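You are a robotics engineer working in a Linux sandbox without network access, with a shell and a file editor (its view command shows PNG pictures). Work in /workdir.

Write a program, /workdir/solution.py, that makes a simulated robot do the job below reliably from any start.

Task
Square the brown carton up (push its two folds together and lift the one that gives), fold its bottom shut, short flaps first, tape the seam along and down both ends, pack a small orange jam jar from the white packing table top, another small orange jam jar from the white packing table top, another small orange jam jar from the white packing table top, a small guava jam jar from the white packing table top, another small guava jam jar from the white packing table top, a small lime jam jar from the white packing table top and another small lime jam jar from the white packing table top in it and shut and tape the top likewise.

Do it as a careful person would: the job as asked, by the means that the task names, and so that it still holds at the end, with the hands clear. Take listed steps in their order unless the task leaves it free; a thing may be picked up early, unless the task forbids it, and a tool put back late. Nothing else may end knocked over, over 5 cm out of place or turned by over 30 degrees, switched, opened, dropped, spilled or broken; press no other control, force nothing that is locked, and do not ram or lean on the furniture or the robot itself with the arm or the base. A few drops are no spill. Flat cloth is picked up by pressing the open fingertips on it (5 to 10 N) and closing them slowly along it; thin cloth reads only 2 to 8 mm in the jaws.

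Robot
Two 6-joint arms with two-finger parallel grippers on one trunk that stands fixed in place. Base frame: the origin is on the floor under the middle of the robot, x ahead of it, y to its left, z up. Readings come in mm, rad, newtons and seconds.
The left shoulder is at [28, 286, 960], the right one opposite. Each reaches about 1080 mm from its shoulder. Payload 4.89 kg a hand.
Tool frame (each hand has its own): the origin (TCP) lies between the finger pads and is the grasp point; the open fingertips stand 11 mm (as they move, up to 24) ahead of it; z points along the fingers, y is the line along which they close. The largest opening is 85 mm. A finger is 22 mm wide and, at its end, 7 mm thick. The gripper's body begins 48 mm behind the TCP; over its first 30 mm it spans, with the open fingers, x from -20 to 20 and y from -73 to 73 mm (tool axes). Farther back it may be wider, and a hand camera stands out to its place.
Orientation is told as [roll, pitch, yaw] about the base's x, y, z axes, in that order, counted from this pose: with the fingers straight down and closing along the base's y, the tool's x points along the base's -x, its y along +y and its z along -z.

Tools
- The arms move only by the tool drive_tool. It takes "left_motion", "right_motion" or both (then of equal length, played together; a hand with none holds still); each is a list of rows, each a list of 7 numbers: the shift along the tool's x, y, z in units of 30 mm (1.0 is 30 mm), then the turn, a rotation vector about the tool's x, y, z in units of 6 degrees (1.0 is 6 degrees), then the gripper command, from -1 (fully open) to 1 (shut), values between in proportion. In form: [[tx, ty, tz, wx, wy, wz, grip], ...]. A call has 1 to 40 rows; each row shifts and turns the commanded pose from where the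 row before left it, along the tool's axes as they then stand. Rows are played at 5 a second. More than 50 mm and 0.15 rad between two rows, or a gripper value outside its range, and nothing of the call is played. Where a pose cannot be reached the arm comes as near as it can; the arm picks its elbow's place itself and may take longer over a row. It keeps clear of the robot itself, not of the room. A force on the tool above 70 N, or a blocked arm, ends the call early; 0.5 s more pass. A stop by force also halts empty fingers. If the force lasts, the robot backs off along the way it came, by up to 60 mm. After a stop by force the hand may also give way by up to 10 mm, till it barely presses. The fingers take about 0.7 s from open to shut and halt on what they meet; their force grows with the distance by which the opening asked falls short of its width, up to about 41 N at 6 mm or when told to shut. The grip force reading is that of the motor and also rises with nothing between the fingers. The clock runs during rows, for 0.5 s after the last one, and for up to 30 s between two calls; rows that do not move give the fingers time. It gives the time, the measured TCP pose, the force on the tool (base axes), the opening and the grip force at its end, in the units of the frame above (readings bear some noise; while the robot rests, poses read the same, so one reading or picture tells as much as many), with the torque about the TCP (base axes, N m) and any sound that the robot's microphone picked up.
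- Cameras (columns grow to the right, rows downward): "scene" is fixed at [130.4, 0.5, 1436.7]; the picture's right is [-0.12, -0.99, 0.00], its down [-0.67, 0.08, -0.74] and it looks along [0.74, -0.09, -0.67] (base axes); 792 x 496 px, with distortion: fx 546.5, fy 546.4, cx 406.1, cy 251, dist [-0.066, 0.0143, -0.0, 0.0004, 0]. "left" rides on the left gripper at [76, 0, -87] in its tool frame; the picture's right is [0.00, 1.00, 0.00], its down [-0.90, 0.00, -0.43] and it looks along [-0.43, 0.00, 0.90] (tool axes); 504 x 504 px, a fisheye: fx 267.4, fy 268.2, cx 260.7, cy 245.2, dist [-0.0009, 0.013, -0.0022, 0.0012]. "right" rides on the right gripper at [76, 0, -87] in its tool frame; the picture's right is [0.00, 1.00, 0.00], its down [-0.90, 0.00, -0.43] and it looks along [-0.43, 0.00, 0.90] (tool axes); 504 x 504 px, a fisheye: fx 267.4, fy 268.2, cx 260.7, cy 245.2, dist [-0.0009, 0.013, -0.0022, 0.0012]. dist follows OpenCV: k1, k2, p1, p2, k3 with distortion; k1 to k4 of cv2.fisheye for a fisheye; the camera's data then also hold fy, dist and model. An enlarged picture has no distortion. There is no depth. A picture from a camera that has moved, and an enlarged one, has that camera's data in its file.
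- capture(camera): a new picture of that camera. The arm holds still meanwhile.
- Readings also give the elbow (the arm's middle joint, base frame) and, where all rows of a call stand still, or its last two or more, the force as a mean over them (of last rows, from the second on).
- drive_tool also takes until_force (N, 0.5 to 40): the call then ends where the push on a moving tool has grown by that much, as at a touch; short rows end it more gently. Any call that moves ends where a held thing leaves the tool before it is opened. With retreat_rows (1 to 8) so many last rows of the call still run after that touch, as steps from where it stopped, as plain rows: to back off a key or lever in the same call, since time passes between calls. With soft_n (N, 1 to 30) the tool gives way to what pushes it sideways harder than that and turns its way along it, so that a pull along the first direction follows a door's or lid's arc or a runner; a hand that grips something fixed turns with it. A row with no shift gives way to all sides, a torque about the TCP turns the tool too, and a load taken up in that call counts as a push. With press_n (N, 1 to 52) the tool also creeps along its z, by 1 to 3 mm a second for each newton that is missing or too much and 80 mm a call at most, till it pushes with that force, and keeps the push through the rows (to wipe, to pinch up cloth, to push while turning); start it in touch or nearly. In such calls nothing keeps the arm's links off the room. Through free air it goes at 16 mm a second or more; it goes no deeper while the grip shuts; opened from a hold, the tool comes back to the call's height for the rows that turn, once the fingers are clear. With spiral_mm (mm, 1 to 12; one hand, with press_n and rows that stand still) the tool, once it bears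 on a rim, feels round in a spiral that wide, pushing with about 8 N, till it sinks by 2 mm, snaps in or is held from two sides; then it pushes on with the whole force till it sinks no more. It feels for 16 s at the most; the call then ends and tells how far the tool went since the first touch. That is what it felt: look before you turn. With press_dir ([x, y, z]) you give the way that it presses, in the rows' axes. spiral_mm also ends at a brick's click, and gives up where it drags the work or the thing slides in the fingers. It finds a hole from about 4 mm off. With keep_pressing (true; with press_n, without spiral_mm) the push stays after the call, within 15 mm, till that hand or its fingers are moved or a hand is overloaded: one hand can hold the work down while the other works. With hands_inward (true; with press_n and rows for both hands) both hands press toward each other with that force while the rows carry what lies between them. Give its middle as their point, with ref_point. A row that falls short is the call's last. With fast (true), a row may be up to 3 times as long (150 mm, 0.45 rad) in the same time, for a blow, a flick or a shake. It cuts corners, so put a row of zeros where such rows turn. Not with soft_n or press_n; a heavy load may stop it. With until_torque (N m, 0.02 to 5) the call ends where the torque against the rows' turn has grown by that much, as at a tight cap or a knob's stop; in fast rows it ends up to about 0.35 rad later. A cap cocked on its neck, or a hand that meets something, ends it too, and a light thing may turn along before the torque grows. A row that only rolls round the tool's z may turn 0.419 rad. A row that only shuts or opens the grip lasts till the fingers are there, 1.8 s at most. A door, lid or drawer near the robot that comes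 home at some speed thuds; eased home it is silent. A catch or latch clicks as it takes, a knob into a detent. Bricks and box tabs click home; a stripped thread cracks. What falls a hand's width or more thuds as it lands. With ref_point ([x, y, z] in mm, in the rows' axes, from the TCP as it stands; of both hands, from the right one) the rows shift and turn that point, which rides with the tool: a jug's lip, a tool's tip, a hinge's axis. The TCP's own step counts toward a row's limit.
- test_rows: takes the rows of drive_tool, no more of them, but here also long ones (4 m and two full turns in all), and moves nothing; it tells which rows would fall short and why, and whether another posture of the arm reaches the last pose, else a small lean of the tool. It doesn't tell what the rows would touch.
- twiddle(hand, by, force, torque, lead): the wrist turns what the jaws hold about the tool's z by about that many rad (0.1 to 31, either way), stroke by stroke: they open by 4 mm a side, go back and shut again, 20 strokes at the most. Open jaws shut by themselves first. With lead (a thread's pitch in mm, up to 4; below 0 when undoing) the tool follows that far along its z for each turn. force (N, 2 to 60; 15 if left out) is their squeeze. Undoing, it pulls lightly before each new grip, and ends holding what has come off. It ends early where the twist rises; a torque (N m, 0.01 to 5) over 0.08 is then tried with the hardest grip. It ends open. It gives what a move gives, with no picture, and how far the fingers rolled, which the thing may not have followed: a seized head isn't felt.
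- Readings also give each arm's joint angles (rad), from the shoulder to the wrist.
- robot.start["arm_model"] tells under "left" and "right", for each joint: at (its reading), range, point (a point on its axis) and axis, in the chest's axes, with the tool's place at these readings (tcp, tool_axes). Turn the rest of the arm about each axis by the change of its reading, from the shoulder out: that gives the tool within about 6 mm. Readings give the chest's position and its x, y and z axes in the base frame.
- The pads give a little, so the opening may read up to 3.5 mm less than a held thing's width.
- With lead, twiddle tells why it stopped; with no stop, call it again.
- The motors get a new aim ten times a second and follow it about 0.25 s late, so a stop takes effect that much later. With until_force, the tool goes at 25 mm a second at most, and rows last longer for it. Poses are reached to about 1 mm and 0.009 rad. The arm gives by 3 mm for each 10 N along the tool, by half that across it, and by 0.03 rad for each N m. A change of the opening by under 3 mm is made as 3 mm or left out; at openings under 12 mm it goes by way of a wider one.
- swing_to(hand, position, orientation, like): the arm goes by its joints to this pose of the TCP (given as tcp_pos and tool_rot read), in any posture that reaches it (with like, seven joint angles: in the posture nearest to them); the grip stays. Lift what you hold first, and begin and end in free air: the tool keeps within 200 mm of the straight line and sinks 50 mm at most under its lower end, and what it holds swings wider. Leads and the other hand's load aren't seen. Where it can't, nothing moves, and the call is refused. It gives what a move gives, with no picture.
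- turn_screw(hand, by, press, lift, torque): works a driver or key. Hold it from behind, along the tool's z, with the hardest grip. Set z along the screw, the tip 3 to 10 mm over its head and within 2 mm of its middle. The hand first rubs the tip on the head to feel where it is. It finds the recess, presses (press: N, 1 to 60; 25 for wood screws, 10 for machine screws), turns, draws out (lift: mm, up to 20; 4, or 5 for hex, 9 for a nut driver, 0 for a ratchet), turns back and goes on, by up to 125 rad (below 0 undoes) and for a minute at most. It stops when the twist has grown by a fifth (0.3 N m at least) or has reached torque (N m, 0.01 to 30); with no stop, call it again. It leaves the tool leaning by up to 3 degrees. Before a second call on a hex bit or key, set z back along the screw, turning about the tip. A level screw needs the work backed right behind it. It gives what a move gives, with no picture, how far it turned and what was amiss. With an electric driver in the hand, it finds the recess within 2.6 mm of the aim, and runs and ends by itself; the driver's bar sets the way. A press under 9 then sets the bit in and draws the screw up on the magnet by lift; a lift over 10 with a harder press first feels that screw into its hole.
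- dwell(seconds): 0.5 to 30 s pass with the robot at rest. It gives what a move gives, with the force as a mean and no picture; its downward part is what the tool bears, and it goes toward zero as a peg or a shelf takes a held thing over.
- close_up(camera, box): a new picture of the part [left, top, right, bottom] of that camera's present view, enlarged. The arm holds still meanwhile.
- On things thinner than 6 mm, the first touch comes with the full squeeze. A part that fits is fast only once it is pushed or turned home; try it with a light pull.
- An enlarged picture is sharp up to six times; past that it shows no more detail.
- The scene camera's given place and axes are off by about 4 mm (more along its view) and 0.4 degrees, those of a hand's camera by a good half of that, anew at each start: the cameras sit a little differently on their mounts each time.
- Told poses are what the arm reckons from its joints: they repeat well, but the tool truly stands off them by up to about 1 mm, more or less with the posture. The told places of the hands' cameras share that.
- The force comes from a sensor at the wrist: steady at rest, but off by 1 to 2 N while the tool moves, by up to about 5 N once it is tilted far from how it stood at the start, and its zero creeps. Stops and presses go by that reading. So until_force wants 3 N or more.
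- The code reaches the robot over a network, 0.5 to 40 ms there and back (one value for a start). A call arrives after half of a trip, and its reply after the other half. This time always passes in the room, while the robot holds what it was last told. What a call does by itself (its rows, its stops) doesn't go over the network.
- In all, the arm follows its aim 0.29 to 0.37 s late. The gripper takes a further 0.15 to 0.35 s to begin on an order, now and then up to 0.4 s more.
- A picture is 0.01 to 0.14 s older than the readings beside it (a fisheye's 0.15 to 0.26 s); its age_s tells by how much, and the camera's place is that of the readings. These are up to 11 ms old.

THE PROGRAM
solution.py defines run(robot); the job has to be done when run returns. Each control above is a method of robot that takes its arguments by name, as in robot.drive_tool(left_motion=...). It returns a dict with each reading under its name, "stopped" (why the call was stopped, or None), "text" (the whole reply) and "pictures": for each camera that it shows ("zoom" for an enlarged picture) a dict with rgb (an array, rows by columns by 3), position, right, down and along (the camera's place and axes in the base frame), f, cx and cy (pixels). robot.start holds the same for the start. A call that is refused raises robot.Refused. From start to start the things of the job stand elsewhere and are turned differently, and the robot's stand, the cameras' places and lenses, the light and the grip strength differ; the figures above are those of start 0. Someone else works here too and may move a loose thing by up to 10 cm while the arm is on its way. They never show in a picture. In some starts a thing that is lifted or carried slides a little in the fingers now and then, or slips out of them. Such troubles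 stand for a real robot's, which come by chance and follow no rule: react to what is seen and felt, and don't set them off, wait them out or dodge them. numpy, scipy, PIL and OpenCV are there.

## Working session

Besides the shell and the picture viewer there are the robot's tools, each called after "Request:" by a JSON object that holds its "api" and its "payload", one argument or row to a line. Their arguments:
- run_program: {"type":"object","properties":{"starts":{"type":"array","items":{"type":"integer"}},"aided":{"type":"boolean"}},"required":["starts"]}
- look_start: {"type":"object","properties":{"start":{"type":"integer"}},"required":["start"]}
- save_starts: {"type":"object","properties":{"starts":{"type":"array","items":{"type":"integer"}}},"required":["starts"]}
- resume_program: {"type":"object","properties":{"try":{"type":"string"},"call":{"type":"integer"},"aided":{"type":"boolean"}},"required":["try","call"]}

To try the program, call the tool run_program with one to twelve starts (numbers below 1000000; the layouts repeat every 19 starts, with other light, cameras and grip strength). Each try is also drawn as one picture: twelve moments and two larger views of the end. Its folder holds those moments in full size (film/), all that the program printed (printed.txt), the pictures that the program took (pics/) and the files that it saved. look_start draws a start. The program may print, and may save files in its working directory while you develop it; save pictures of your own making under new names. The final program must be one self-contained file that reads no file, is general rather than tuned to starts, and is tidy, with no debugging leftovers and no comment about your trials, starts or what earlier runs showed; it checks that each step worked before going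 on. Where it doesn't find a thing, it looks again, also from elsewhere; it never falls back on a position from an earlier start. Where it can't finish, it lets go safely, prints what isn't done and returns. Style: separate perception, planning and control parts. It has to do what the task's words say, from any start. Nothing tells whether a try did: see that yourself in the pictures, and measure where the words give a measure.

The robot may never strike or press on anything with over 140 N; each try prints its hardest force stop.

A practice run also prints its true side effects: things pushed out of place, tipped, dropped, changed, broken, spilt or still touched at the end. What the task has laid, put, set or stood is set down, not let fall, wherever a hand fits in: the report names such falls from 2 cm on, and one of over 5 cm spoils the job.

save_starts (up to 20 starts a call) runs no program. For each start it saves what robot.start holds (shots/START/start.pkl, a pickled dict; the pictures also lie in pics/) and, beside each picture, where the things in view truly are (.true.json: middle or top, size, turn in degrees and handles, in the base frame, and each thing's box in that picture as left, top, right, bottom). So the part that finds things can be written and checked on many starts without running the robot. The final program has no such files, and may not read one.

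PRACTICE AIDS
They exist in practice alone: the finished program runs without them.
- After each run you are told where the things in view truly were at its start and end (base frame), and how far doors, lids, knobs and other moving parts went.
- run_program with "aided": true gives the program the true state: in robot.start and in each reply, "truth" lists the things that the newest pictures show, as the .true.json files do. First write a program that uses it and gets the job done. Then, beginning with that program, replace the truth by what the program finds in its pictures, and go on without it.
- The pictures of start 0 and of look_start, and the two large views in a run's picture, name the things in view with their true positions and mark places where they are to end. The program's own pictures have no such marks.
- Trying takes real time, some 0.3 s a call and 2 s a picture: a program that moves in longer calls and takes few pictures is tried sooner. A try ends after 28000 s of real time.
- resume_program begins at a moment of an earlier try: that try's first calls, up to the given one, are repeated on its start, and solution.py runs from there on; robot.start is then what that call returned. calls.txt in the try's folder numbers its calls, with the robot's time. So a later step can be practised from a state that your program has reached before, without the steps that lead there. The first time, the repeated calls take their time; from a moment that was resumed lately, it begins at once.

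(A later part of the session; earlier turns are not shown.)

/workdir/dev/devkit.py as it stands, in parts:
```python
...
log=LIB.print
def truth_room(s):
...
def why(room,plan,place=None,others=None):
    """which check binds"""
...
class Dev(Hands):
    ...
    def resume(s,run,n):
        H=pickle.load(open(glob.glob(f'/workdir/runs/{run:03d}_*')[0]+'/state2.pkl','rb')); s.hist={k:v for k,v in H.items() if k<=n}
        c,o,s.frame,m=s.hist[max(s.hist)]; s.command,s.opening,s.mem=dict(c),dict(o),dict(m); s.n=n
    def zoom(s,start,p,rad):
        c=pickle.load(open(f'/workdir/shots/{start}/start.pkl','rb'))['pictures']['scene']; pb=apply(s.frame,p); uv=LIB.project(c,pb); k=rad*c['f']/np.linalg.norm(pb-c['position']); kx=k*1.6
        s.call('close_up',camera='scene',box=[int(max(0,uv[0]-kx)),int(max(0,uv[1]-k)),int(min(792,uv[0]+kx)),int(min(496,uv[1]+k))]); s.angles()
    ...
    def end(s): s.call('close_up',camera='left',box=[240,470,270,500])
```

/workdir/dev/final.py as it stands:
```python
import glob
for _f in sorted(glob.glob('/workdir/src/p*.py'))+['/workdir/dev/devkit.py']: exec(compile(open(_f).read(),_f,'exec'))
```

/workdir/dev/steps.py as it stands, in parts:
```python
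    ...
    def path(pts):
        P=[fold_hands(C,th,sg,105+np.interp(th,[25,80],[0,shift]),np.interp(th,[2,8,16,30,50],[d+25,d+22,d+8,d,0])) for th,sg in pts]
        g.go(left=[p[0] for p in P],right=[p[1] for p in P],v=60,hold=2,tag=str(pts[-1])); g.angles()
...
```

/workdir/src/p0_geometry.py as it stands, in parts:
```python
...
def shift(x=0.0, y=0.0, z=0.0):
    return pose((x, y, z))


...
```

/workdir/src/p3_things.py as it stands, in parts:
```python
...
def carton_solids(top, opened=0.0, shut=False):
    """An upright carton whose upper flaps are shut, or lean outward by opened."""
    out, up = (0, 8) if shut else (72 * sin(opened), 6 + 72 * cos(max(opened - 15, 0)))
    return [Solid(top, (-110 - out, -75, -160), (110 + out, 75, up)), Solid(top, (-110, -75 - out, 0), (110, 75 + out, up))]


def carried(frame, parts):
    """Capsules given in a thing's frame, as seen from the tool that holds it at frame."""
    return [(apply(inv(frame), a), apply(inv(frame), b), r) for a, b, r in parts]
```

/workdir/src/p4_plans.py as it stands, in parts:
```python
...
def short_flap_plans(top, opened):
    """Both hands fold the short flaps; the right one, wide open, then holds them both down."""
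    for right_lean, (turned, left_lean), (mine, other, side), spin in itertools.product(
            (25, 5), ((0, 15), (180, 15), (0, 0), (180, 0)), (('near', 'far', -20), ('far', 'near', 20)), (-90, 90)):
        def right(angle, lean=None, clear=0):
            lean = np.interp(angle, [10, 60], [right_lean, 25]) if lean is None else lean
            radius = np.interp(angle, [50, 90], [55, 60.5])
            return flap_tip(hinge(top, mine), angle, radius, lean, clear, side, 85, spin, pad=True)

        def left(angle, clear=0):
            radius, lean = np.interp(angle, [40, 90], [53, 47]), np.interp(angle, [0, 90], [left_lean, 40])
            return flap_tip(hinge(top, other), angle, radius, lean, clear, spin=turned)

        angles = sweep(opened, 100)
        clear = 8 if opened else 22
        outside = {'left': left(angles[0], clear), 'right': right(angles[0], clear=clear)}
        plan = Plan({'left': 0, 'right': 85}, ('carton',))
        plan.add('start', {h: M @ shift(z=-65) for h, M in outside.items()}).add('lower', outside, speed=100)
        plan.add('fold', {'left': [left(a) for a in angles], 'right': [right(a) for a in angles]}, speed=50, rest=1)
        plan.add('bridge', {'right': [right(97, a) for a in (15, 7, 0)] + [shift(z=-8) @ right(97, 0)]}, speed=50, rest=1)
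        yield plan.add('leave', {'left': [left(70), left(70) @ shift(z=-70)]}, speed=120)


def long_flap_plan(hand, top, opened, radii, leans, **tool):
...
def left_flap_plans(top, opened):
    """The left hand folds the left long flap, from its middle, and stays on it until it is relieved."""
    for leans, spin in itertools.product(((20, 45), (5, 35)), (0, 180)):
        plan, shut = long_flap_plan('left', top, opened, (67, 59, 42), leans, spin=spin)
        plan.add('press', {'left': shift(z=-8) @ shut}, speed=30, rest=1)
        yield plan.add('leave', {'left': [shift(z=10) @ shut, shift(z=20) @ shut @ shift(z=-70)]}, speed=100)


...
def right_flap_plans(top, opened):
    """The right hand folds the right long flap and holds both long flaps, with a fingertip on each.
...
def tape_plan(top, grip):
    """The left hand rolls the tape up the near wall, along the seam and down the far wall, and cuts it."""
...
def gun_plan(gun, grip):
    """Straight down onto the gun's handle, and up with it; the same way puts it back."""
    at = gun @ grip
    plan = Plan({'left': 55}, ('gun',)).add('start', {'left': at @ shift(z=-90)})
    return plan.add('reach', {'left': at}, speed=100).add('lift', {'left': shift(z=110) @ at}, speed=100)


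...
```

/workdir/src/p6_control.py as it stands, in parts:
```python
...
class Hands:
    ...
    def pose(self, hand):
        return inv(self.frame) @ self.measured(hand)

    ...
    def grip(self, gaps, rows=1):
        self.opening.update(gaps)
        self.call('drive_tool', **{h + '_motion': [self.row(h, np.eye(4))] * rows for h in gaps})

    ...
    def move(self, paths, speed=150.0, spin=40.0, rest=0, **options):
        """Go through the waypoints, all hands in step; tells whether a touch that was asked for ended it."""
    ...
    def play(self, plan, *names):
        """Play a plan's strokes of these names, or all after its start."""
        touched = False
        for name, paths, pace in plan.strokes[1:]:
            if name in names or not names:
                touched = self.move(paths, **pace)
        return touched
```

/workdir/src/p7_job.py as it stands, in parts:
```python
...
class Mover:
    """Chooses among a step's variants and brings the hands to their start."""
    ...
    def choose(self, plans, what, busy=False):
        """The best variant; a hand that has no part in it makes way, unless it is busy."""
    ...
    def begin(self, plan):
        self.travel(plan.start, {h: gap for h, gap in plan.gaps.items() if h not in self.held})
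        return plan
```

```bash
cd /workdir; W=200 ./lg 200 | grep -v -E '^\[[0-9]+\] t=[0-9]+ (grip|lift|reach| L|leave L p\[ 7)' ; ./mz 3 600
```

```text
/workdir/runs/035_start12
r carton 55
[224] t=432 lower L p[ 72.2 317.7 352.8] f[ 0.4 -0.1 -0.7] g0.0 R p[599.7  90.9 113.6] f[-0.4 -0.1 -0.9] g40.0
[225] t=435 set L p[ 72.2 317.7 352.8] f[ 0.8  0.6 -0.9] g0.0 R p[599.3  90.9  49.8] f[-0.6  0.3  0.4] g40.0 stopped in row 14 (right hand): TOUCH
       c[365.  146.6  45. ] yaw-70 tilt90 fbf=90.0 rbf=89.7 rw=89.5 ftf=-50.2 ltf=-53.6 rtf=-51.5
      small orange jam jar c[323.3  51.2  33. ] yaw222 size=[43.0, 43.0, 52.0] tilt=0 foot_top_z=[747.0, 799.0]
      small orange jam jar c[244.1 150.2  33. ] yaw189 size=[43.0, 43.0, 52.0] tilt=0 foot_top_z=[747.0, 799.0]
      small guava jam jar c[273.8  66.7  33. ] yaw198 size=[43.0, 43.0, 52.0] tilt=0 foot_top_z=[747.0, 799.0]
      small guava jam jar c[297.1 122.6  30. ] yaw-42 size=[43.0, 43.0, 52.0] tilt=0 foot_top_z=[743.0, 796.0]
      small lime jam jar c[599.   90.8  26. ] yaw11 size=[43.0, 43.0, 52.0] tilt=0 foot_top_z=[740.0, 792.0]
      small lime jam jar c[688.8 288.1  26. ] yaw14 size=[43.0, 43.0, 52.0] tilt=0 foot_top_z=[740.0, 792.0]
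r table 96
[234] t=453 lower L p[ 72.1 317.6 352.9] f[ 0.4  0.4 -0.4] g0.0 R p[319.5 177.7 127.2] f[-0.4  0.1 -0.7] g40.0
[235] t=456 set L p[ 72.2 317.7 352.8] f[ 0.9  0.5 -0.3] g0.0 R p[319.6 178.2  62.9] f[-0.8 -0.2  0.8] g40.0 stopped in row 14 (right hand): TOUCH
r table 49
[243] t=472 lower L p[ 72.2 317.7 352.8] f[ 0.9  0.4 -0.6] g0.0 R p[599.2  90.8 103.6] f[-1.3 -0.1 -0.8] g39.7
[244] t=476 set L p[ 72.2 317.7 352.8] f[ 0.6  0.4 -0.4] g0.0 R p[599.8  91.4  39. ] f[-1.3 -0.4 -0.4] g39.7 stopped in row 14 (right hand): TOUCH
       c[365.  146.6  45. ] yaw-70 tilt90 fbf=90.0 rbf=89.7 rw=89.5 ftf=-50.1 ltf=-53.5 rtf=-51.5
      small orange jam jar c[323.3  51.2  33. ] yaw222 size=[43.0, 43.0, 52.0] tilt=0 foot_top_z=[747.0, 799.0]
      small orange jam jar c[244.1 150.2  33. ] yaw189 size=[43.0, 43.0, 52.0] tilt=0 foot_top_z=[747.0, 799.0]
      small guava jam jar c[273.8  66.7  33. ] yaw198 size=[43.0, 43.0, 52.0] tilt=0 foot_top_z=[747.0, 799.0]
      small guava jam jar c[297.1 122.6  30. ] yaw-42 size=[43.0, 43.0, 52.0] tilt=0 foot_top_z=[743.0, 796.0]
      small lime jam jar c[319.7 177.7  33. ] yaw31 size=[43.0, 43.0, 52.0] tilt=0 foot_top_z=[747.0, 799.0]
      small lime jam jar c[599.   90.8  26. ] yaw14 size=[43.0, 43.0, 52.0] tilt=0 foot_top_z=[740.0, 792.0]
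r table 96
[253] t=491 lower L p[ 72.1 317.6 352.9] f[ 0.7  0.3 -0.4] g0.0 R p[349.6  95.2 127.4] f[-0.4  0.3 -0.7] g40.0
[254] t=495 set L p[ 72.2 317.7 352.8] f[ 0.5  0.2 -0.3] g0.0 R p[348.7  95.   63.3] f[-0.8 -0.4  1. ] g40.0 stopped in row 14 (right hand): TOUCH
       c[365.  146.6  45. ] yaw-70 tilt90 lw=89.5 rw=89.5 btf=-52.2 ftf=-50.1 ltf=-53.5 rtf=-51.5
      small orange jam jar c[270.9 195.4  33. ] yaw119 size=[43.0, 43.0, 52.0] tilt=0 foot_top_z=[747.0, 799.0]
      small orange jam jar c[323.3  51.2  33. ] yaw222 size=[43.0, 43.0, 52.0] tilt=0 foot_top_z=[747.0, 799.0]
      small orange jam jar c[244.1 150.2  33. ] yaw189 size=[43.0, 43.0, 52.0] tilt=0 foot_top_z=[747.0, 799.0]
      small guava jam jar c[273.8  66.7  33. ] yaw198 size=[43.0, 43.0, 52.0] tilt=0 foot_top_z=[747.0, 799.0]
      small guava jam jar c[297.1 122.6  29. ] yaw-42 size=[43.0, 43.0, 52.0] tilt=0 foot_top_z=[743.0, 796.0]
      small lime jam jar c[319.7 177.7  33. ] yaw31 size=[43.0, 43.0, 52.0] tilt=0 foot_top_z=[747.0, 799.0]
      small lime jam jar c[348.7  95.   33. ] yaw33 size=[43.0, 43.0, 52.0] tilt=0 foot_top_z=[747.0, 799.0]
[297.5 122.1  83.8] 110.0
pair 14
[260] t=507 lower L p[231.9 302.9 114.8] f[ 0.9 -0.5 -0.9] g0.0 R p[363.8  -1.6 123.8] f[-0.4  0.4  0.4] g85.1
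       c[365.  146.6  45. ] yaw-70 tilt90 lbf=89.7 rbf=89.7 lw=89.5 rw=89.5 ftf=-50.1 ltf=-53.5 rtf=-51.5
[262] t=513 fold L p[272.1 192.4 105.7] f[ 0.6 -0.8  1.6] g0.0 R p[319.5 121.  107.5] f[-0.9 -0.8  3.5] g85.1
       c[365.  146.6  45. ] yaw-70 tilt90 bw=90.5 fbf=90.0 lbf=89.7 lw=89.5 ftf=-50.1 ltf=98.2 rtf=97.9
[264] t=515 bridge L p[271.8 191.5 103.7] f[ 0.8 -1.2 -2.2] g0.0 R p[316.4 129.5  83.7] f[0.1 0.6 5.3] g85.6
[265] t=516 leave L p[257.8 230.4 182.3] f[ 0.6 -1.4 -3.1] g0.0 R p[317.  129.5  83.6] f[1.1 0.7 4.8] g85.1
       c[365.  146.6  45. ] yaw-70 tilt90 bw=90.5 bbf=90.0 fbf=90.0 lbf=89.7 ftf=-50.1 ltf=102.7 rtf=102.5
l gun 46
[268] t=521 lower L p[148.2  67.7 118.9] f[ 0.6  0.6 -1.4] g0.0 R p[316.6 129.1  83. ] f[-0.6  0.8  5. ] g85.1
       c[365.  146.6  45. ] yaw-70 tilt90 bw=90.5 bbf=90.0 fbf=90.0 btf=-52.2 ftf=-50.1 ltf=103.2 rtf=102.9
[270] t=528 fold L p[254.3 106.4 118.1] f[1.8 2.7 3.3] g0.0 R p[316.5 129.1  83. ] f[0.2 0.8 5. ] g85.1
[271] t=530 press L p[254.5 106.6 113.4] f[ 0.8  2.7 11.8] g0.0 R p[316.5 129.1  83. ] f[0.5 1.3 4. ] g85.1
       c[365.  146.6  45. ] yaw-70 tilt90 bw=90.5 bbf=90.0 fbf=90.0 lbf=89.7 btf=91.1 ftf=-50.1 ltf=103.2 rtf=102.9
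['287_zoom.png', '308_zoom.png', '320_zoom.png', '323_zoom.png', '325_zoom.png', '328_zoom.png', '332_zoom.png', '335_zoom.png']
```

View /workdir/view/m.png

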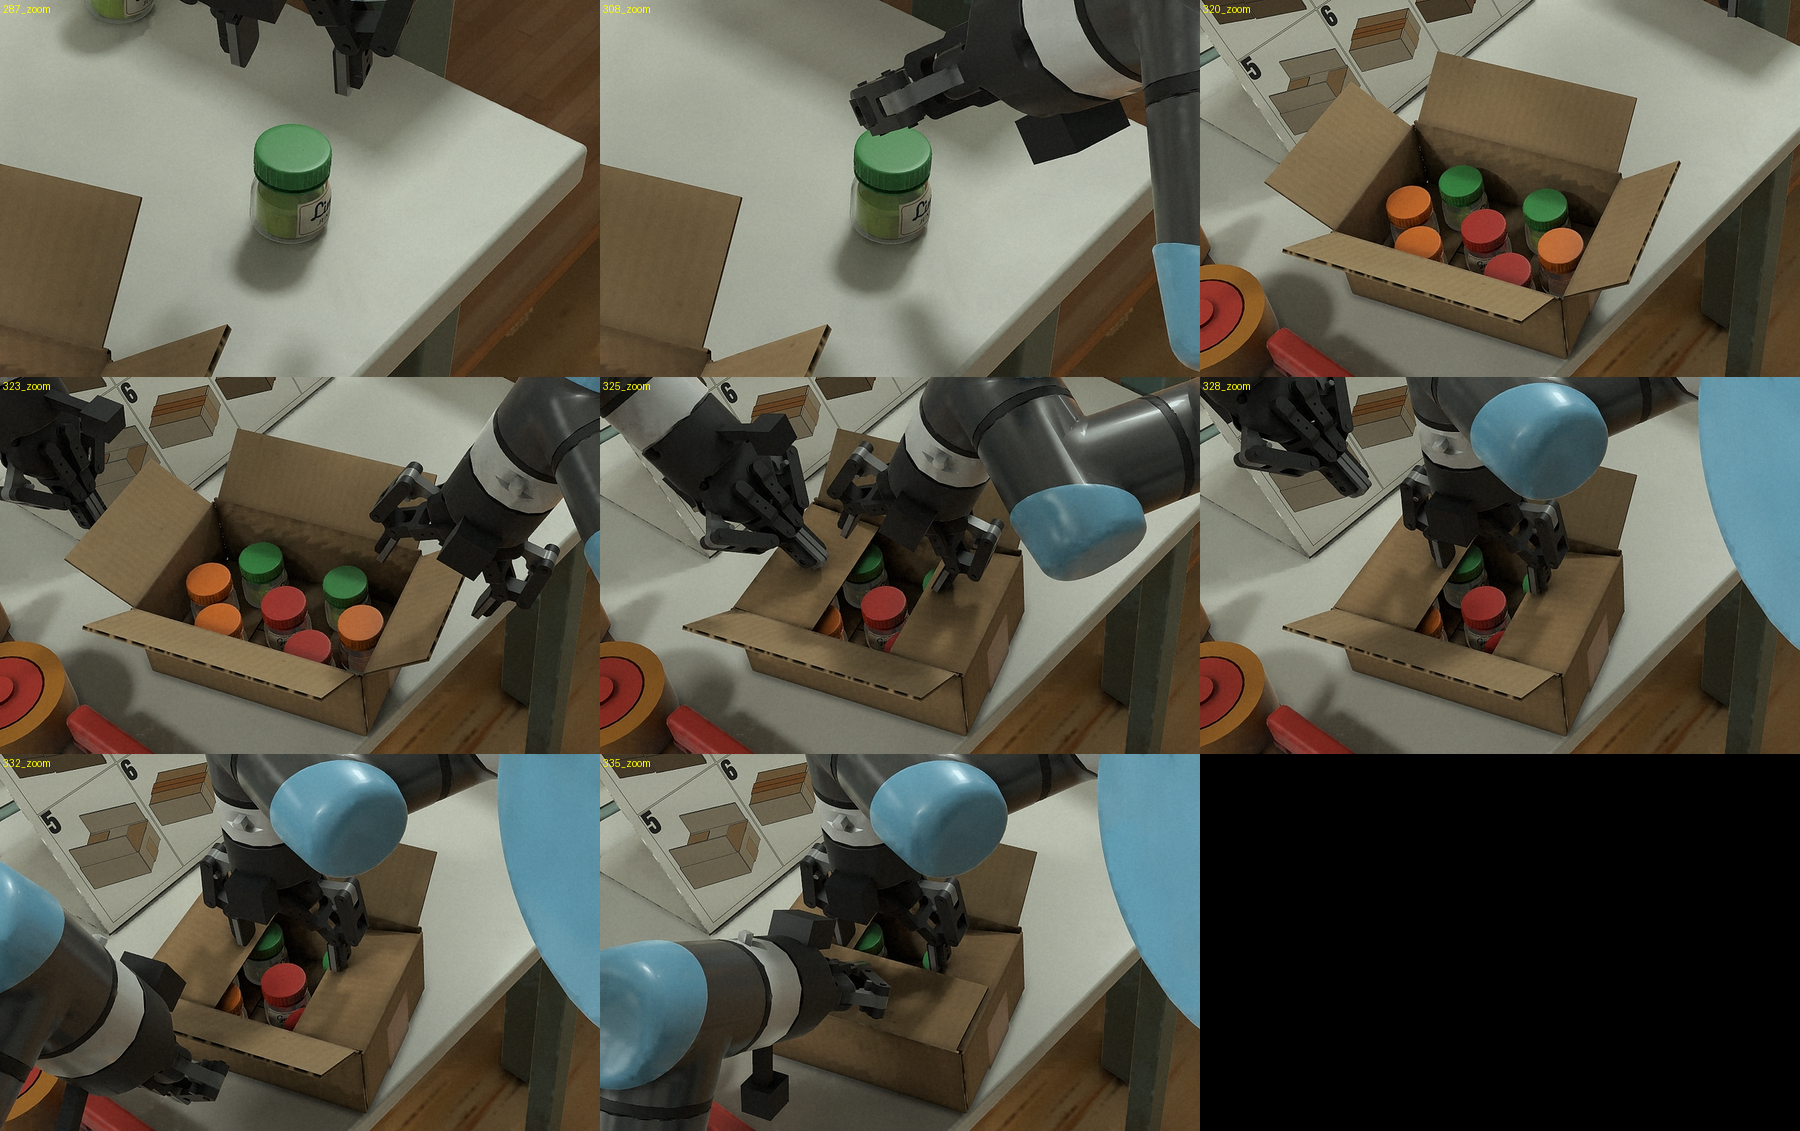

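```bash
cd /workdir && python3 - <<'E'
p='src/p4_plans.py'; s=open(p).read()
s=s.replace("""        yield plan.add('leave', {'left': [left(70), left(70) @ shift(z=-70)]}, speed=120)
""","""        plan.add('leave', {'left': [left(70), left(70) @ shift(z=-70)]}, speed=120)
        yield plan.add('release', {'right': shift(z=90) @ right(97, 0)}, speed=120)
""")
open(p,'w').write(s)
E
cat > solution.py <<'E'
import sys; sys.path.insert(0,'/workdir/dev')
from final import *
def run(robot):
    F,room,gun,flat,jars=truth_room(12)
    g=Dev(robot); g.resume(35,272); m=Mover(g,room)
    look=lambda:g.zoom(12,[300,130,80],190)
    try:
        top=pose((297.5,122.1,83.75),rz(110))
        room.solids['carton']=carton_solids(top,52); room.solids['jars']=[]
        left=next(left_flap_plans(top,52))
        g.move({'right':shift(z=98)@g.aim('right')})
        right=m.choose(right_flap_plans(top,52),'right',True); log(why(room,right)); m.begin(right); g.play(right,'lower'); look(); g.play(right,'fold'); look(); g.play(right,'hold'); g.play(left,'leave'); look()
        room.solids['carton']=carton_solids(top,shut=True)
        gp=m.choose([gun_plan(gun,GUN_GRIPS[0])],'gun',True); log(why(room,gp)); m.begin(gp); g.play(gp,'reach'); g.grip({'left':0}); g.play(gp,'lift')
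        c=GUN_GRIPS[0][:3,3]; G2=pose(c,ry(-5))@pose(-c)@GUN_GRIPS[0]
        del room.solids['gun']; m.held['left']=carried(G2,GUN_PARTS)
        plan=tape_plan(top,G2); log(why(room,plan)); m.begin(plan); g.play(plan,'near'); look(); g.play(plan,'on','up'); look()
        g.play(right,'aside'); look(); g.play(plan,'along'); look(); g.play(plan,'over','down'); look()
        for t in (-44,-40,-36,-32):
            g.play(plan,f'cut {t}')
            if any('snap' in x for x in g.sounds): break
        g.play(plan,'leave'); look(); log(len(g.sounds),g.sounds[-3:])
    except Trouble as e: log('TROUBLE',e); look()
    g.end()
E
```

```text
(no output)
```

Request:
{"api": "resume_program", "payload": {
  "try": "035_start12",
  "call": 272,
  "aided": true
}}

```text
start 12: the program ran to its end; ended at 592 s after 34 calls; force stops 0; side effects: parcel front top is still touched; parcel gun is still touched; picture: runs/036_start12/film.png
truly, at the start (base frame, mm): brown carton middle [582.0, 14.0, 742.0], turned -35.0 degrees; small orange jam jar middle [832.0, -280.0, 766.0], turned -36.0 degrees; brown carton inside top [560.0, -16.0, 813.0], turned -35.0 degrees; small orange jam jar middle [811.0, -145.0, 766.0], turned -53.0 degrees; small orange jam jar middle [767.0, -218.0, 766.0], turned -56.0 degrees; small guava jam jar middle [903.0, -209.0, 766.0], turned -46.0 degrees; small guava jam jar middle [848.0, -90.0, 766.0], turned -47.0 degrees; small lime jam jar middle [899.0, -42.0, 766.0], turned -34.0 degrees; small lime jam jar middle [975.0, -122.0, 766.0], turned -31.0 degrees; brown carton back bottom flap middle [650.0, -131.0, 751.0], turned to 0.0 degrees (shut 90.0, open 0.0); red tape gun middle [492.0, 234.0, 769.0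], turned 50.0 degrees; brown carton left top flap middle [596.0, 96.0, 748.0], turned to 0.0 degrees (shut 90.0, open 0.0); brown carton front top flap middle [627.0, 78.0, 742.0], turned to 0.0 degrees (shut 90.0, open 0.0); brown carton left wall middle [553.0, 34.0, 748.0], turned to 2.0 degrees (shut 90.0, open 0.0); brown carton back wall middle [696.0, -67.0, 751.0], turned to 178.0 degrees (shut 90.0, open 0.0); brown carton front bottom flap middle [536.0, -50.0, 742.0], turned to 0.0 degrees (shut 90.0, open 0.0)
truly, at the end (base frame, mm): brown carton middle [645.0, 5.0, 785.0], turned -112.0 degrees; small orange jam jar middle [609.0, 104.0, 773.0], turned 76.0 degrees; brown carton inside top [579.0, 32.0, 748.0], turned -112.0 degrees; small orange jam jar middle [550.0, -37.0, 773.0], turned 179.0 degrees; small orange jam jar middle [559.0, 90.0, 773.0], turned 147.0 degrees; small guava jam jar middle [524.0, 8.0, 773.0], turned 155.0 degrees; small guava jam jar middle [579.0, 33.0, 769.0], turned -85.0 degrees; small lime jam jar middle [633.0, 58.0, 773.0], turned -14.0 degrees; small lime jam jar middle [600.0, -22.0, 773.0], turned -9.0 degrees; brown carton front top flap middle [612.0, 19.0, 828.0], turned to 89.3 degrees (shut 90.0, open 0.0); red tape gun middle [653.0, 204.0, 998.0], turned -123.0 degrees; brown carton left top flap middle [606.0, 98.0, 824.0], turned to 89.6 degrees (shut 90.0, open 0.0); brown carton right top flap middle [551.0, -34.0, 824.0], turned to 89.6 degrees (shut 90.0, open 0.0); brown carton back top flap middle [537.0, 49.0, 851.0], turned to 49.4 degrees (shut 90.0, open 0.0); brown carton front bottom flap middle [612.0, 19.0, 742.0], turned to 90.0 degrees (shut 90.0, open 0.0); brown carton left wall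 middle [619.0, 131.0, 785.0], turned to 89.5 degrees (shut 90.0, open 0.0)
truly, parts that move: brown carton back bottom flap turns from 90 (shut) to 0 (open) degrees: 0 at the start, 0 to 90 on the way, 90 at the end; brown carton left top flap turns from 90 (shut) to 0 (open) degrees: 0 at the start, -53.6 to 99.6 on the way, 89.6 at the end; brown carton front top flap turns from 90 (shut) to 0 (open) degrees: 0 at the start, -50.2 to 90.3 on the way, 89.3 at the end; brown carton left wall turns from 90 (shut) to 0 (open) degrees: 2 at the start, 2 to 89.5 on the way, 89.5 at the end; brown carton back wall turns from 90 (shut) to 0 (open) degrees: 178 at the start, 90.5 to 178 on the way, 90.5 at the end; brown carton front bottom flap turns from 90 (shut) to 0 (open) degrees: 0 at the start, 0 to 90 on the way, 90 at the end; brown carton back top flap turns from 90 (shut) to 0 (open) degrees: -52.3 at the start, -52.3 to 90.8 on the way, 49.4 at the end; brown carton right top flap turns from 90 (shut) to 0 (open) degrees: -51.5 at the start, -51.5 to 98.5 on the way, 89.6 at the end
```

```bash
cd /workdir; W=260 ./lg 200 ; ./mz 3 600
```

```text
/workdir/runs/036_start12
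[273] t=531  L p[254.1 106.8 114. ] f[ 0.8  3.  12.2] g0.0 R p[316.5 128.7 184.7] f[-0.1 -0.4 -0.2] g85.1
r reach 44
[274] t=532  L p[254.1 106.8 114. ] f[ 0.2  2.3 12.7] g0.0 R p[433.1 224.9 191.6] f[-0.1 -0.1  0.5] g49.9
[275] t=534 lower L p[254.1 106.8 114. ] f[ 0.5  2.5 12.4] g0.0 R p[428.4 223.5 121.4] f[-0.4 -0.1  0.5] g49.9
       c[365.  146.6  45. ] yaw-70 tilt90 bw=90.5 bbf=90.0 lw=89.5 btf=90.3 ftf=-50.1 ltf=90.0 rtf=90.0
[277] t=541 fold L p[254.1 106.8 114. ] f[ 1.   3.1 12.3] g0.0 R p[302.3 177.3 115.6] f[-0.8  0.4  6.3] g50.4
       c[365.  146.6  45. ] yaw-70 tilt90 bw=90.5 bbf=90.0 lw=89.5 btf=90.3 ftf=87.2 ltf=90.0 rtf=90.0
[279] t=545 hold L p[254.  106.7 114. ] f[ 1.1  3.  12. ] g0.0 R p[287.7 169.6 111.6] f[ 0.5  1.9 13. ] g50.4
[280] t=546 leave L p[206.7  89.2 184.5] f[-0.4  1.6 -3.4] g0.0 R p[287.7 169.6 111.6] f[ 0.8  1.5 13. ] g50.4
       c[365.  146.6  45. ] yaw-70 tilt90 bw=90.5 lbf=89.7 lw=89.5 btf=90.3 ftf=90.3 ltf=90.0 rtf=90.0
l table 12
[282] t=550  L p[116.8 123.7 118.7] f[ 0.6  0.8 -0.4] g54.7 R p[287.6 169.7 111.6] f[ 0.5  1.9 13.4] g50.4
[283] t=552 reach L p[114.5 155.   33.2] f[0.4 0.6 0.3] g54.7 R p[287.7 169.8 111.6] f[-0.   1.8 13.4] g50.4
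[284] t=554 grip L p[114.2 154.7  33.5] f[0.8 0.2 2. ] g22.1 R p[287.7 169.8 111.6] f[ 0.4  2.3 13.2] g50.4
[285] t=556 lift L p[113.9 154.8 143.6] f[ 0.3  0.4 -4.3] g22.1 R p[287.7 169.8 111.6] f[ 1.2  2.1 12.9] g50.4
l table 14
[286] t=560  L p[360.7 -66.3 256.4] f[-0.7  1.1 -7.4] g22.1 R p[287.7 169.8 111.6] f[-0.8  2.  13.6] g50.4
[287] t=561 near L p[350.5 -33.8 230.5] f[-0.4  0.7 -7.9] g22.1 R p[287.7 169.8 111.6] f[ 0.6  1.6 13.4] g50.4
       c[365.  146.6  45. ] yaw-70 tilt90 bw=90.5 lbf=89.7 lw=89.5 btf=90.3 ftf=90.3 ltf=90.0
[289] t=563 on L p[344.  -17.3 232.8] f[ 0.6 -1.7 -7.9] g22.1 R p[287.7 169.8 111.6] f[ 0.1  1.7 13.1] g50.4
[290] t=570 up L p[294.8 118.4 272.9] f[-0.2 -0.5 -0.1] g22.1 R p[287.7 169.6 111.6] f[ 0.3  1.8 12.8] g50.4
       c[365.  146.6  45. ] yaw-70 tilt90 bw=90.5 lbf=89.7 lw=89.5 btf=90.3 ftf=90.3 ltf=90.0
[292] t=572 aside L p[294.5 118.4 272.9] f[-0.2 -0.1  1. ] g22.1 R p[287.7 168.6 118. ] f[0.1 2.  0.7] g49.9
[293] t=573 aside L p[294.8 118.7 272.1] f[0.4 0.7 0.7] g22.4 R p[352.1 142.1 133.9] f[0.1 1.3 0.6] g49.9 heard: rip
[294] t=575 aside L p[294.5 118.5 272.2] f[0.5 0.9 0.7] g22.4 R p[351.7 142.1 113.2] f[-0.8 -0.7 12. ] g50.4
       c[365.  146.6  45. ] yaw-70 tilt90 fbf=90.0 lw=89.5 btf=90.3 ftf=90.3 ltf=90.0 rtf=90.0
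[296] t=581 along L p[221.4 317.4 257.8] f[ 0.1 -0.6  1.3] g22.4 R p[351.7 142.3 113.2] f[-0.9 -0.5 12. ] g50.4 heard: snap
       c[365.  146.6  45. ] yaw-70 tilt90 fbf=90.0 lw=89.5 btf=90.4 ftf=90.3 ltf=90.0 rtf=90.0
[298] t=584 over L p[213.4 340.2 223.8] f[-0.8  0.8 -8.9] g22.1 R p[351.7 142.3 113.3] f[-1.4 -1.  12.4] g50.4 heard: rip
[299] t=585 down L p[213.2 341.7 223.5] f[-3.   5.9 -8.9] g22.4 R p[351.7 142.3 113.3] f[-1.1 -1.3 12.5] g50.9
[300] t=588 down L p[212.6 340.6 179.3] f[-3.1  7.2 -8.1] g22.4 R p[351.7 142.3 113.3] f[-1.3 -1.1 12.4] g50.9
       c[365.  146.6  45. ] yaw-70 tilt90 fbf=90.0 lw=89.5 btf=50.3 ftf=89.6 ltf=89.6 rtf=89.6
[302] t=589 cut -44 L p[215.7 331.  186.9] f[-4.2  8.5 -9.4] g22.4 R p[352.7 141.3 113.2] f[ 1.  -4.5 13.1] g51.2
[303] t=590 leave L p[216.4 331.8 196.7] f[-0.7  0.6 -9.1] g22.4 R p[352.8 141.4 113.2] f[ 1.1 -4.  12.8] g51.2
[304] t=592 leave L p[215.6 333.3 287.2] f[-0.8  0.1 -9.5] g22.4 R p[352.8 141.4 113.2] f[ 1.  -3.8 13.1] g51.2
       c[365.7 144.5  45. ] yaw-67 tilt90 fbf=90.0 lw=89.5 btf=49.4 ftf=89.3 ltf=89.6 rtf=89.6
3 ['heard: rip', 'heard: snap', 'heard: rip']
['336_zoom.png', '340_zoom.png', '342_zoom.png', '346_zoom.png', '353_zoom.png', '356_zoom.png', '361_zoom.png', '363_zoom.png', '367_zoom.png', '371_zoom.png']
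```

View /workdir/view/m.png

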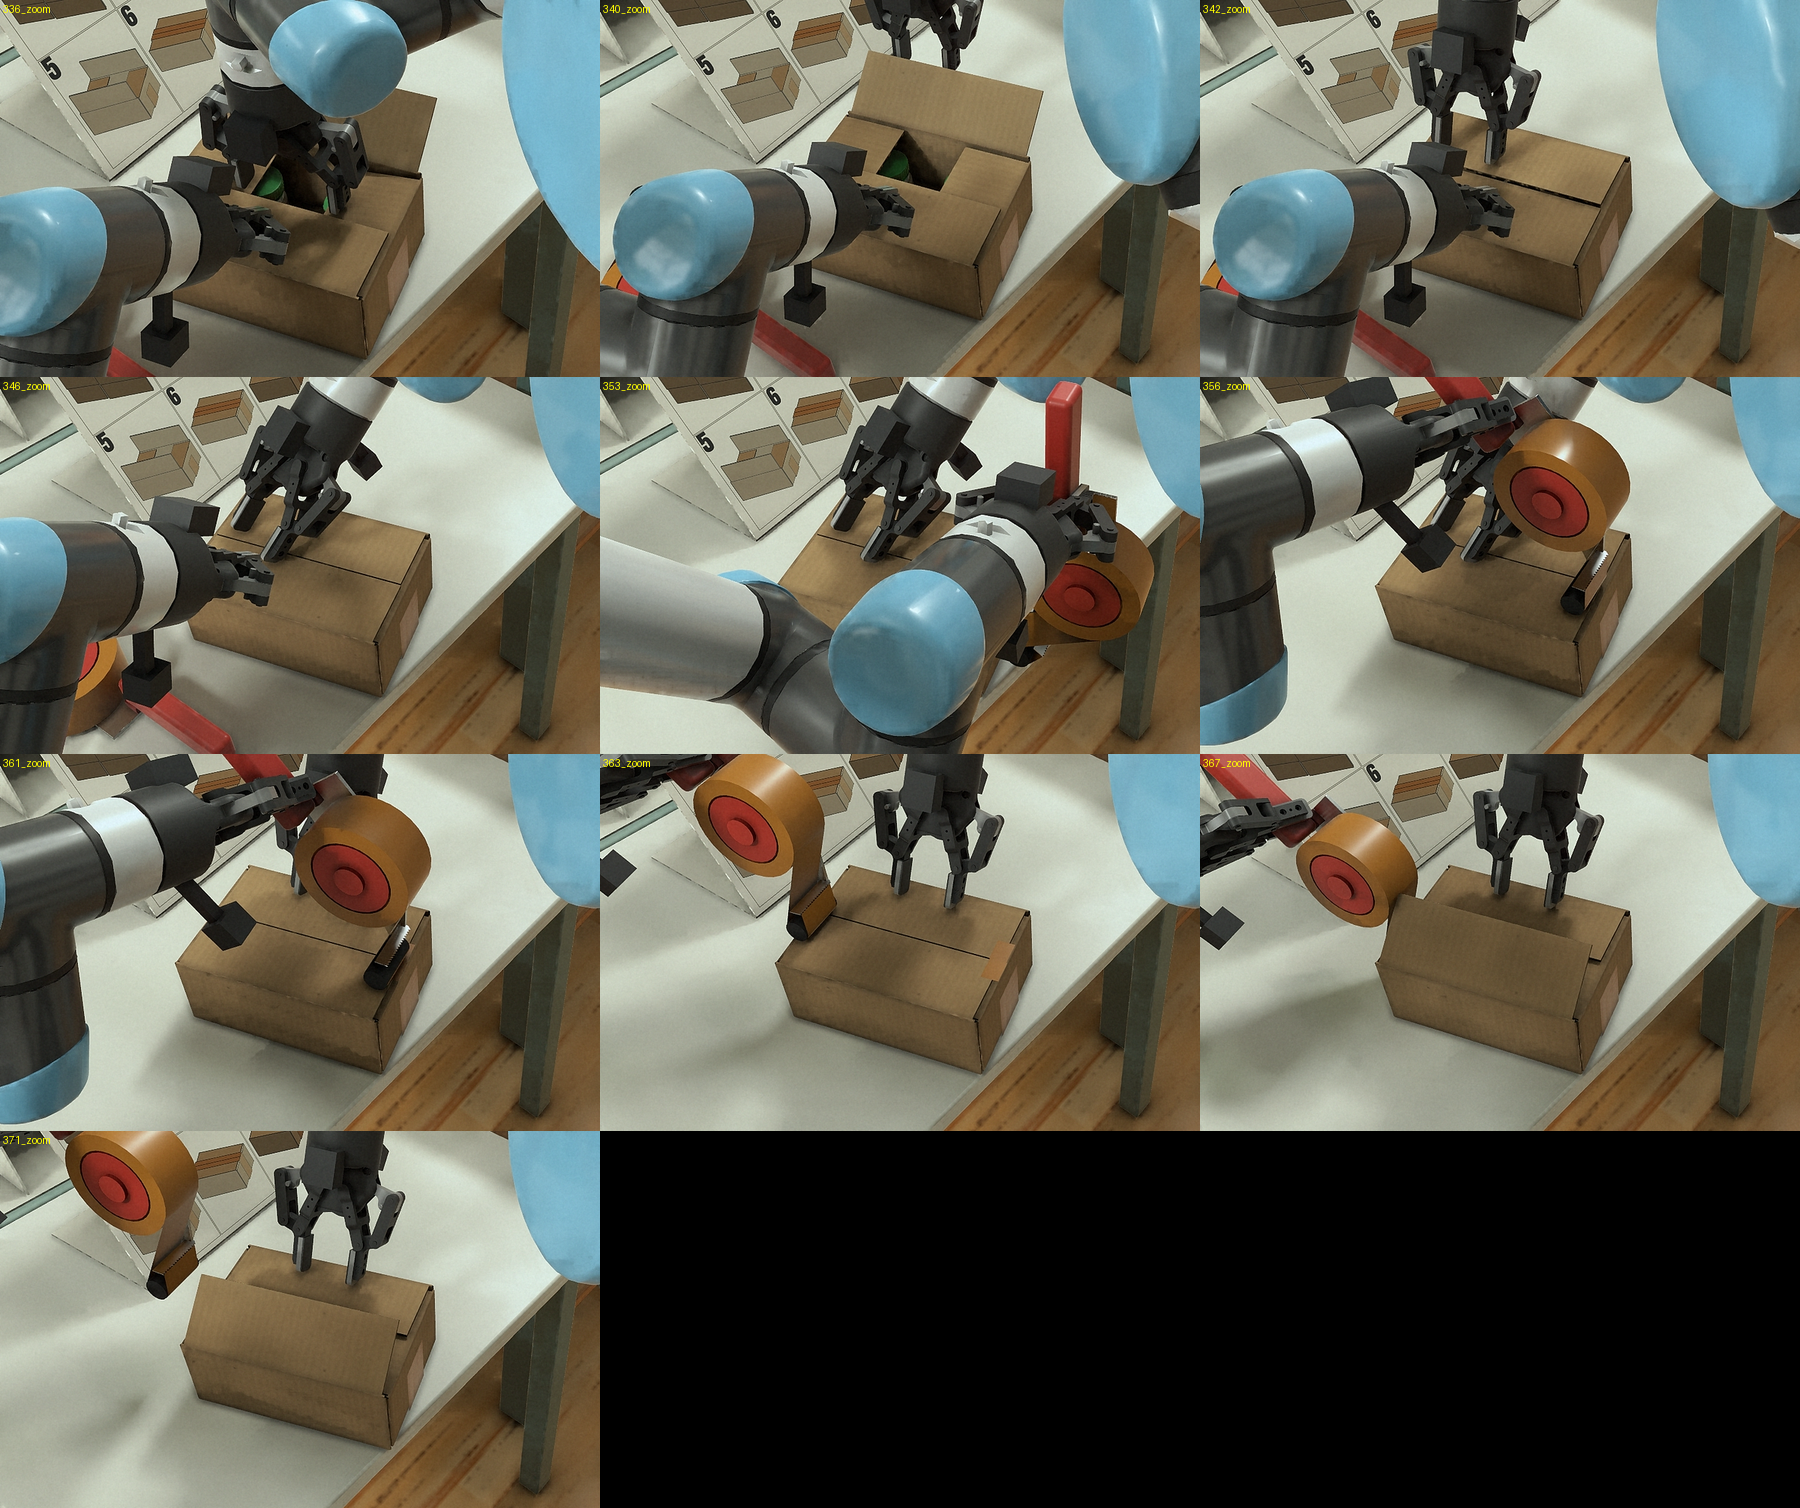

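```bash
cd /workdir && ls runs/027_start12 runs/036_start12; for r in 027 028 029; do echo == $r; cut -c1-250 runs/${r}_start12/log.txt | grep -v '^   '; done
```

```text
runs/027_start12:
calls.txt
film
film.png
log.txt
pics
printed.txt
solution.py
state.pkl

runs/036_start12:
calls.txt
film
film.png
log.txt
pics
printed.txt
solution.py
state2.pkl
== 027
[78] t=136 free L p[335.3 -27.4 304.4] f[ 0.  -0.6 -8.9] g22.1/40 R p[367.2 179.3 181. ] f[-0.3  2.7 12.4] g50.4/1
[80] t=138 on L p[336.3 -14.1 306.2] f[-1.1 -4.5 -8.2] g22.1/40 R p[367.2 179.3 181. ] f[-0.1  3.1 12.5] g50.4/1 heard: rip
[81] t=139 s-20 L p[338.3  -2.6 322.6] f[-1.  -4.2 -9.3] g22.1/40 R p[367.2 179.3 181. ] f[-0.   3.1 12.4] g50.4/2 heard: rip
[82] t=142 s-8 L p[340.4  25.9 334.9] f[-0.5 -4.6 -9.2] g22.1/40 R p[367.2 179.3 181. ] f[-0.3  3.1 12.3] g50.4/1 heard: rip
[83] t=143 s0 L p[342.2  45.  340.9] f[-1.1 -4.7 -8.9] g22.1/40 R p[367.2 179.3 181. ] f[-0.   3.  12.7] g50.4/1
[84] t=144 s5 L p[343.   57.6 343.2] f[-0.6 -4.8 -8.5] g22.1/40 R p[367.2 179.3 181. ] f[-0.   3.4 11.8] g50.4/1
[85] t=146 s10 L p[344.4  71.  345.6] f[-0.7 -4.7 -6.6] g22.1/40 R p[367.2 179.3 181. ] f[ 0.1  3.3 11.8] g50.4/1 heard: rip
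[86] t=147 s15 L p[345.1  79.5 347.2] f[-0.5 -2.9 -3.8] g22.1/40 R p[367.2 179.3 181. ] f[-0.2  3.2 12.2] g50.4/2
[87] t=148 s20 L p[345.6  87.7 347.6] f[-0.6 -4.9 -6.4] g22.1/40 R p[367.2 179.3 180.9] f[ 0.1  3.5 12.4] g50.9/2
[88] t=149 s25 L p[346.8  95.4 348.5] f[-0.8 -2.6 -5.6] g22.1/39 R p[367.2 179.3 180.9] f[-0.1  3.7 11.7] g50.9/1
[89] t=151 s32 L p[347.5 108.1 346.6] f[-0.4 -2.1 -2.3] g22.1/40 R p[367.2 179.3 180.9] f[ 0.3  3.3 12.1] g50.9/2
[90] t=152 s45 L p[349.3 129.9 342.6] f[-0.8 -1.6 -2.5] g22.1/40 R p[367.2 179.3 180.9] f[-0.2  3.6 12.2] g50.4/2
[91] t=154 s60 L p[351.3 140.8 341.8] f[-1.7 -9.6 -4.5] g22.1/40 R p[367.4 179.8 180.8] f[ 0.9  5.6 11.3] g50.9/2 heard: rip
== 028
[91] t=154  L p[349.6 130.1 342.8] f[-1.1 -1.6 -2.4] g22.1/40 R p[366.9 178.5 183.7] f[-0.8  1.8  0.9] g50.4/0
[92] t=155  L p[349.4 130.1 343. ] f[ 0.1 -1.3 -1. ] g22.1/40 R p[386.3 178.9 214.5] f[-0.6  2.   0.7] g50.4/0
[93] t=157  L p[349.2 130.2 343. ] f[ 0.2 -0.8  0.2] g22.1/40 R p[420.8 127.1 211. ] f[0.3 2.4 0.7] g50.4/0
[94] t=159  L p[349.3 130.  343. ] f[ 0.5 -1.1 -0.6] g22.1/40 R p[421.8 127.6 180.4] f[-0.5  1.3 12.9] g50.4/0
[95] t=161 s62 [-70.   17.8] L p[350.9 146.4 342.9] f[-0.4 -1.8 -1.6] g22.1/40 R p[421.9 127.6 180.4] f[-0.1  1.7 13.2] g50.4/1 heard: rip
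[96] t=162 s79 [-53.   17.8] L p[352.7 163.  342.6] f[-0.8 -1.8 -0.5] g22.1/40 R p[421.9 127.6 180.4] f[ 0.2  1.9 13. ] g50.4/0 heard: rip
[97] t=164 s97 [-35.   17.8] L p[354.3 180.8 342.7] f[-0.6 -2.2 -1.5] g22.1/40 R p[422.  127.7 180.4] f[-0.   2.  12.9] g50.4/0 heard: rip
[98] t=166 s132 [ 0.  17.8] L p[357.2 216.1 342.7] f[-0.9 -1.8 -2. ] g22.1/40 R p[422.  127.7 180.4] f[-0.3  2.  13.2] g50.4/0 heard: rip
[99] t=169 s167 [35.  17.8] L p[361.2 260.1 338. ] f[-0.6 -2.3 -2.3] g22.1/40 R p[422.  127.6 180.4] f[-0.2  1.9 12.7] g50.4/1 heard: rip
[100] t=171 s202 [70.  17.8] L p[366.2 313.7 326.2] f[-1.1 -1.8 -2.5] g22.1/40 R p[422.  127.6 180.4] f[ 0.1  1.6 13. ] g50.4/0 heard: rip
[101] t=173 s219 [87.  17.8] L p[367.9 338.9 319.3] f[-1.2 -1.9 -2.7] g22.1/40 R p[422.  127.6 180.4] f[ 0.2  1.9 12.9] g50.4/1 heard: rip
[102] t=175 s237 [105.   17.8] L p[370.3 364.1 312.9] f[-1.1 -2.6 -1.2] g22.1/40 R p[422.  127.6 180.4] f[ 0.1  1.8 12.8] g50.4/1 heard: rip
[103] t=176 s249 [115.2  12.1] L p[370.5 368.4 313.6] f[ 0.1  2.5 -5.5] g22.1/40 R p[422.1 127.7 180.4] f[-0.1  1.2 13.7] g50.4/1
[104] t=178 s264 [120.5  -1.8] L p[370.2 373.3 308.6] f[ 2.   9.5 10.8] g22.1/40 R p[422.  127.7 180.4] f[ 0.1  1.5 12.9] g50.4/1
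[105] t=180 s279 [120.5 -16.8] L p[368.2 376.2 297.5] f[ 0.8 16.8 19.7] g23.7/40 R p[421.8 126.1 180.2] f[-1.1 -3.2 14.2] g51.2/2
[106] t=181 s294 [120.5 -31.8] L p[368.1 376.3 280.8] f[-0.  17.5 18. ] g25.9/40 R p[422.3 125.8 180.2] f[ 0.7 -4.8 13.3] g51.5/3
[107] t=183 s309 [120.5 -46.8] L p[371.1 370.  255.8] f[-0.4 -1.  -9.5] g22.1/40 R p[423.  126.5 180.2] f[ 1.1 -1.7 13.1] g51.2/2
[108] t=184 s322 [120.5 -59.8] L p[371.1 369.5 242.8] f[-0.7 -0.8 -9.5] g22.1/39 R p[423.  126.6 180.2] f[ 0.8 -1.5 13.3] g51.2/2
[110] t=186 t-40 L p[368.9 343.8 261.1] f[-0.4 -0.9 -9.4] g22.1/40 R p[423.  126.6 180.2] f[ 0.6 -1.8 13.3] g51.2/2
[111] t=188 t-35 L p[367.2 328.4 268.6] f[-0.4 -1.2 -9. ] g22.1/40 R p[423.  126.6 180.2] f[ 0.7 -1.7 13.4] g51.2/3
[112] t=189 t-30 L p[366.  313.2 275.1] f[-0.4 -0.6 -9. ] g22.1/40 R p[423.  126.6 180.2] f[ 0.8 -1.8 13.3] g51.2/2
[113] t=191 t-25 L p[364.5 297.  279.7] f[ 0.  -0.4 -9.3] g22.1/40 R p[423.  126.6 180.2] f[ 0.8 -2.  13.2] g51.2/3
[114] t=192 t-20 L p[362.6 282.2 285. ] f[-0.8  4.7 -5.2] g22.1/40 R p[423.  126.6 180.2] f[ 0.4 -1.8 13.7] g51.2/3
[115] t=194 t-10 L p[357.5 253.2 296.5] f[-1.7 15.8 15.9] g22.4/40 R p[423.  126.6 180.2] f[ 1.1 -1.4 13.1] g51.2/3
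[117] t=196  L p[360.3 264.4 290.4] f[-0.6  6.2  3.4] g22.4/40 R p[422.9 126.6 180.2] f[ 1.  -1.4 13.1] g51.2/2
[118] t=199  L p[362.7 282.1 405. ] f[-0.8 -0.1 -9.1] g22.4/40 R p[422.9 126.6 180.2] f[ 0.6 -1.4 13.5] g51.2/3
== 029
[103] t=177  L p[372.5 381.3 287.5] f[-0.8 -1.4 -9.2] g22.1/40 R p[422.  127.7 180.5] f[-0.1  1.3 13.3] g50.4/1
[104] t=179 on L p[370.8 372.4 294.6] f[ -0.    4.1 -10.3] g22.1/40 R p[422.  127.3 180.5] f[-0.8 -0.4 13.1] g50.9/1 heard: rip
[105] t=180 z-16 L p[371.1 372.5 287.1] f[-0.   4.4 -8.7] g22.4/40 R p[422.1 127.3 180.5] f[-0.7 -0.  13.3] g50.9/2 heard: rip
[106] t=181 z-24 L p[371.1 372.4 279.6] f[-0.2  4.3 -8.7] g22.4/40 R p[422.1 127.3 180.5] f[-0.4 -0.  13.6] g50.9/1
[107] t=183 z-32 L p[371.5 372.6 271.2] f[ 0.4  4.7 -9. ] g22.4/40 R p[422.1 127.3 180.5] f[-0.2 -0.5 13.1] g50.9/1 heard: rip
[108] t=184 z-40 L p[371.1 373.1 262.9] f[ 0.1  3.3 -8.6] g22.4/40 R p[422.1 127.3 180.5] f[-0.5 -0.4 13.3] g50.9/1
[109] t=185 z-48 L p[371.5 372.8 254.9] f[-0.4  3.6 -8.4] g22.4/40 R p[422.1 127.3 180.5] f[-0.5 -0.2 13.3] g50.9/2
[110] t=186 z-56 L p[371.1 373.  246.7] f[ 0.3  3.1 -8.9] g22.4/40 R p[422.1 127.3 180.5] f[-0.3 -0.1 13.1] g50.9/1
[111] t=188 t-45 L p[370.7 359.1 257.1] f[-0.2  4.5 -8.8] g22.4/40 R p[422.2 127.3 180.5] f[-0.2 -0.2 13.3] g50.9/2
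[112] t=189 t-40 L p[368.  345.3 267.3] f[ 0.3  7.8 -6.1] g22.4/39 R p[422.2 126.7 180.5] f[-0.6 -2.5 13.6] g50.9/2 heard: snap
[113] t=191  L p[371.  367.5 266.1] f[-0.6 -1.  -9.2] g22.4/40 R p[422.2 126.8 180.5] f[-0.7 -2.1 12.8] g50.9/2
[114] t=194  L p[371.2 376.9 396.2] f[ -0.3  -1.3 -10. ] g22.1/40 R p[422.2 126.8 180.5] f[-0.6 -1.8 13.1] g50.9/2
```

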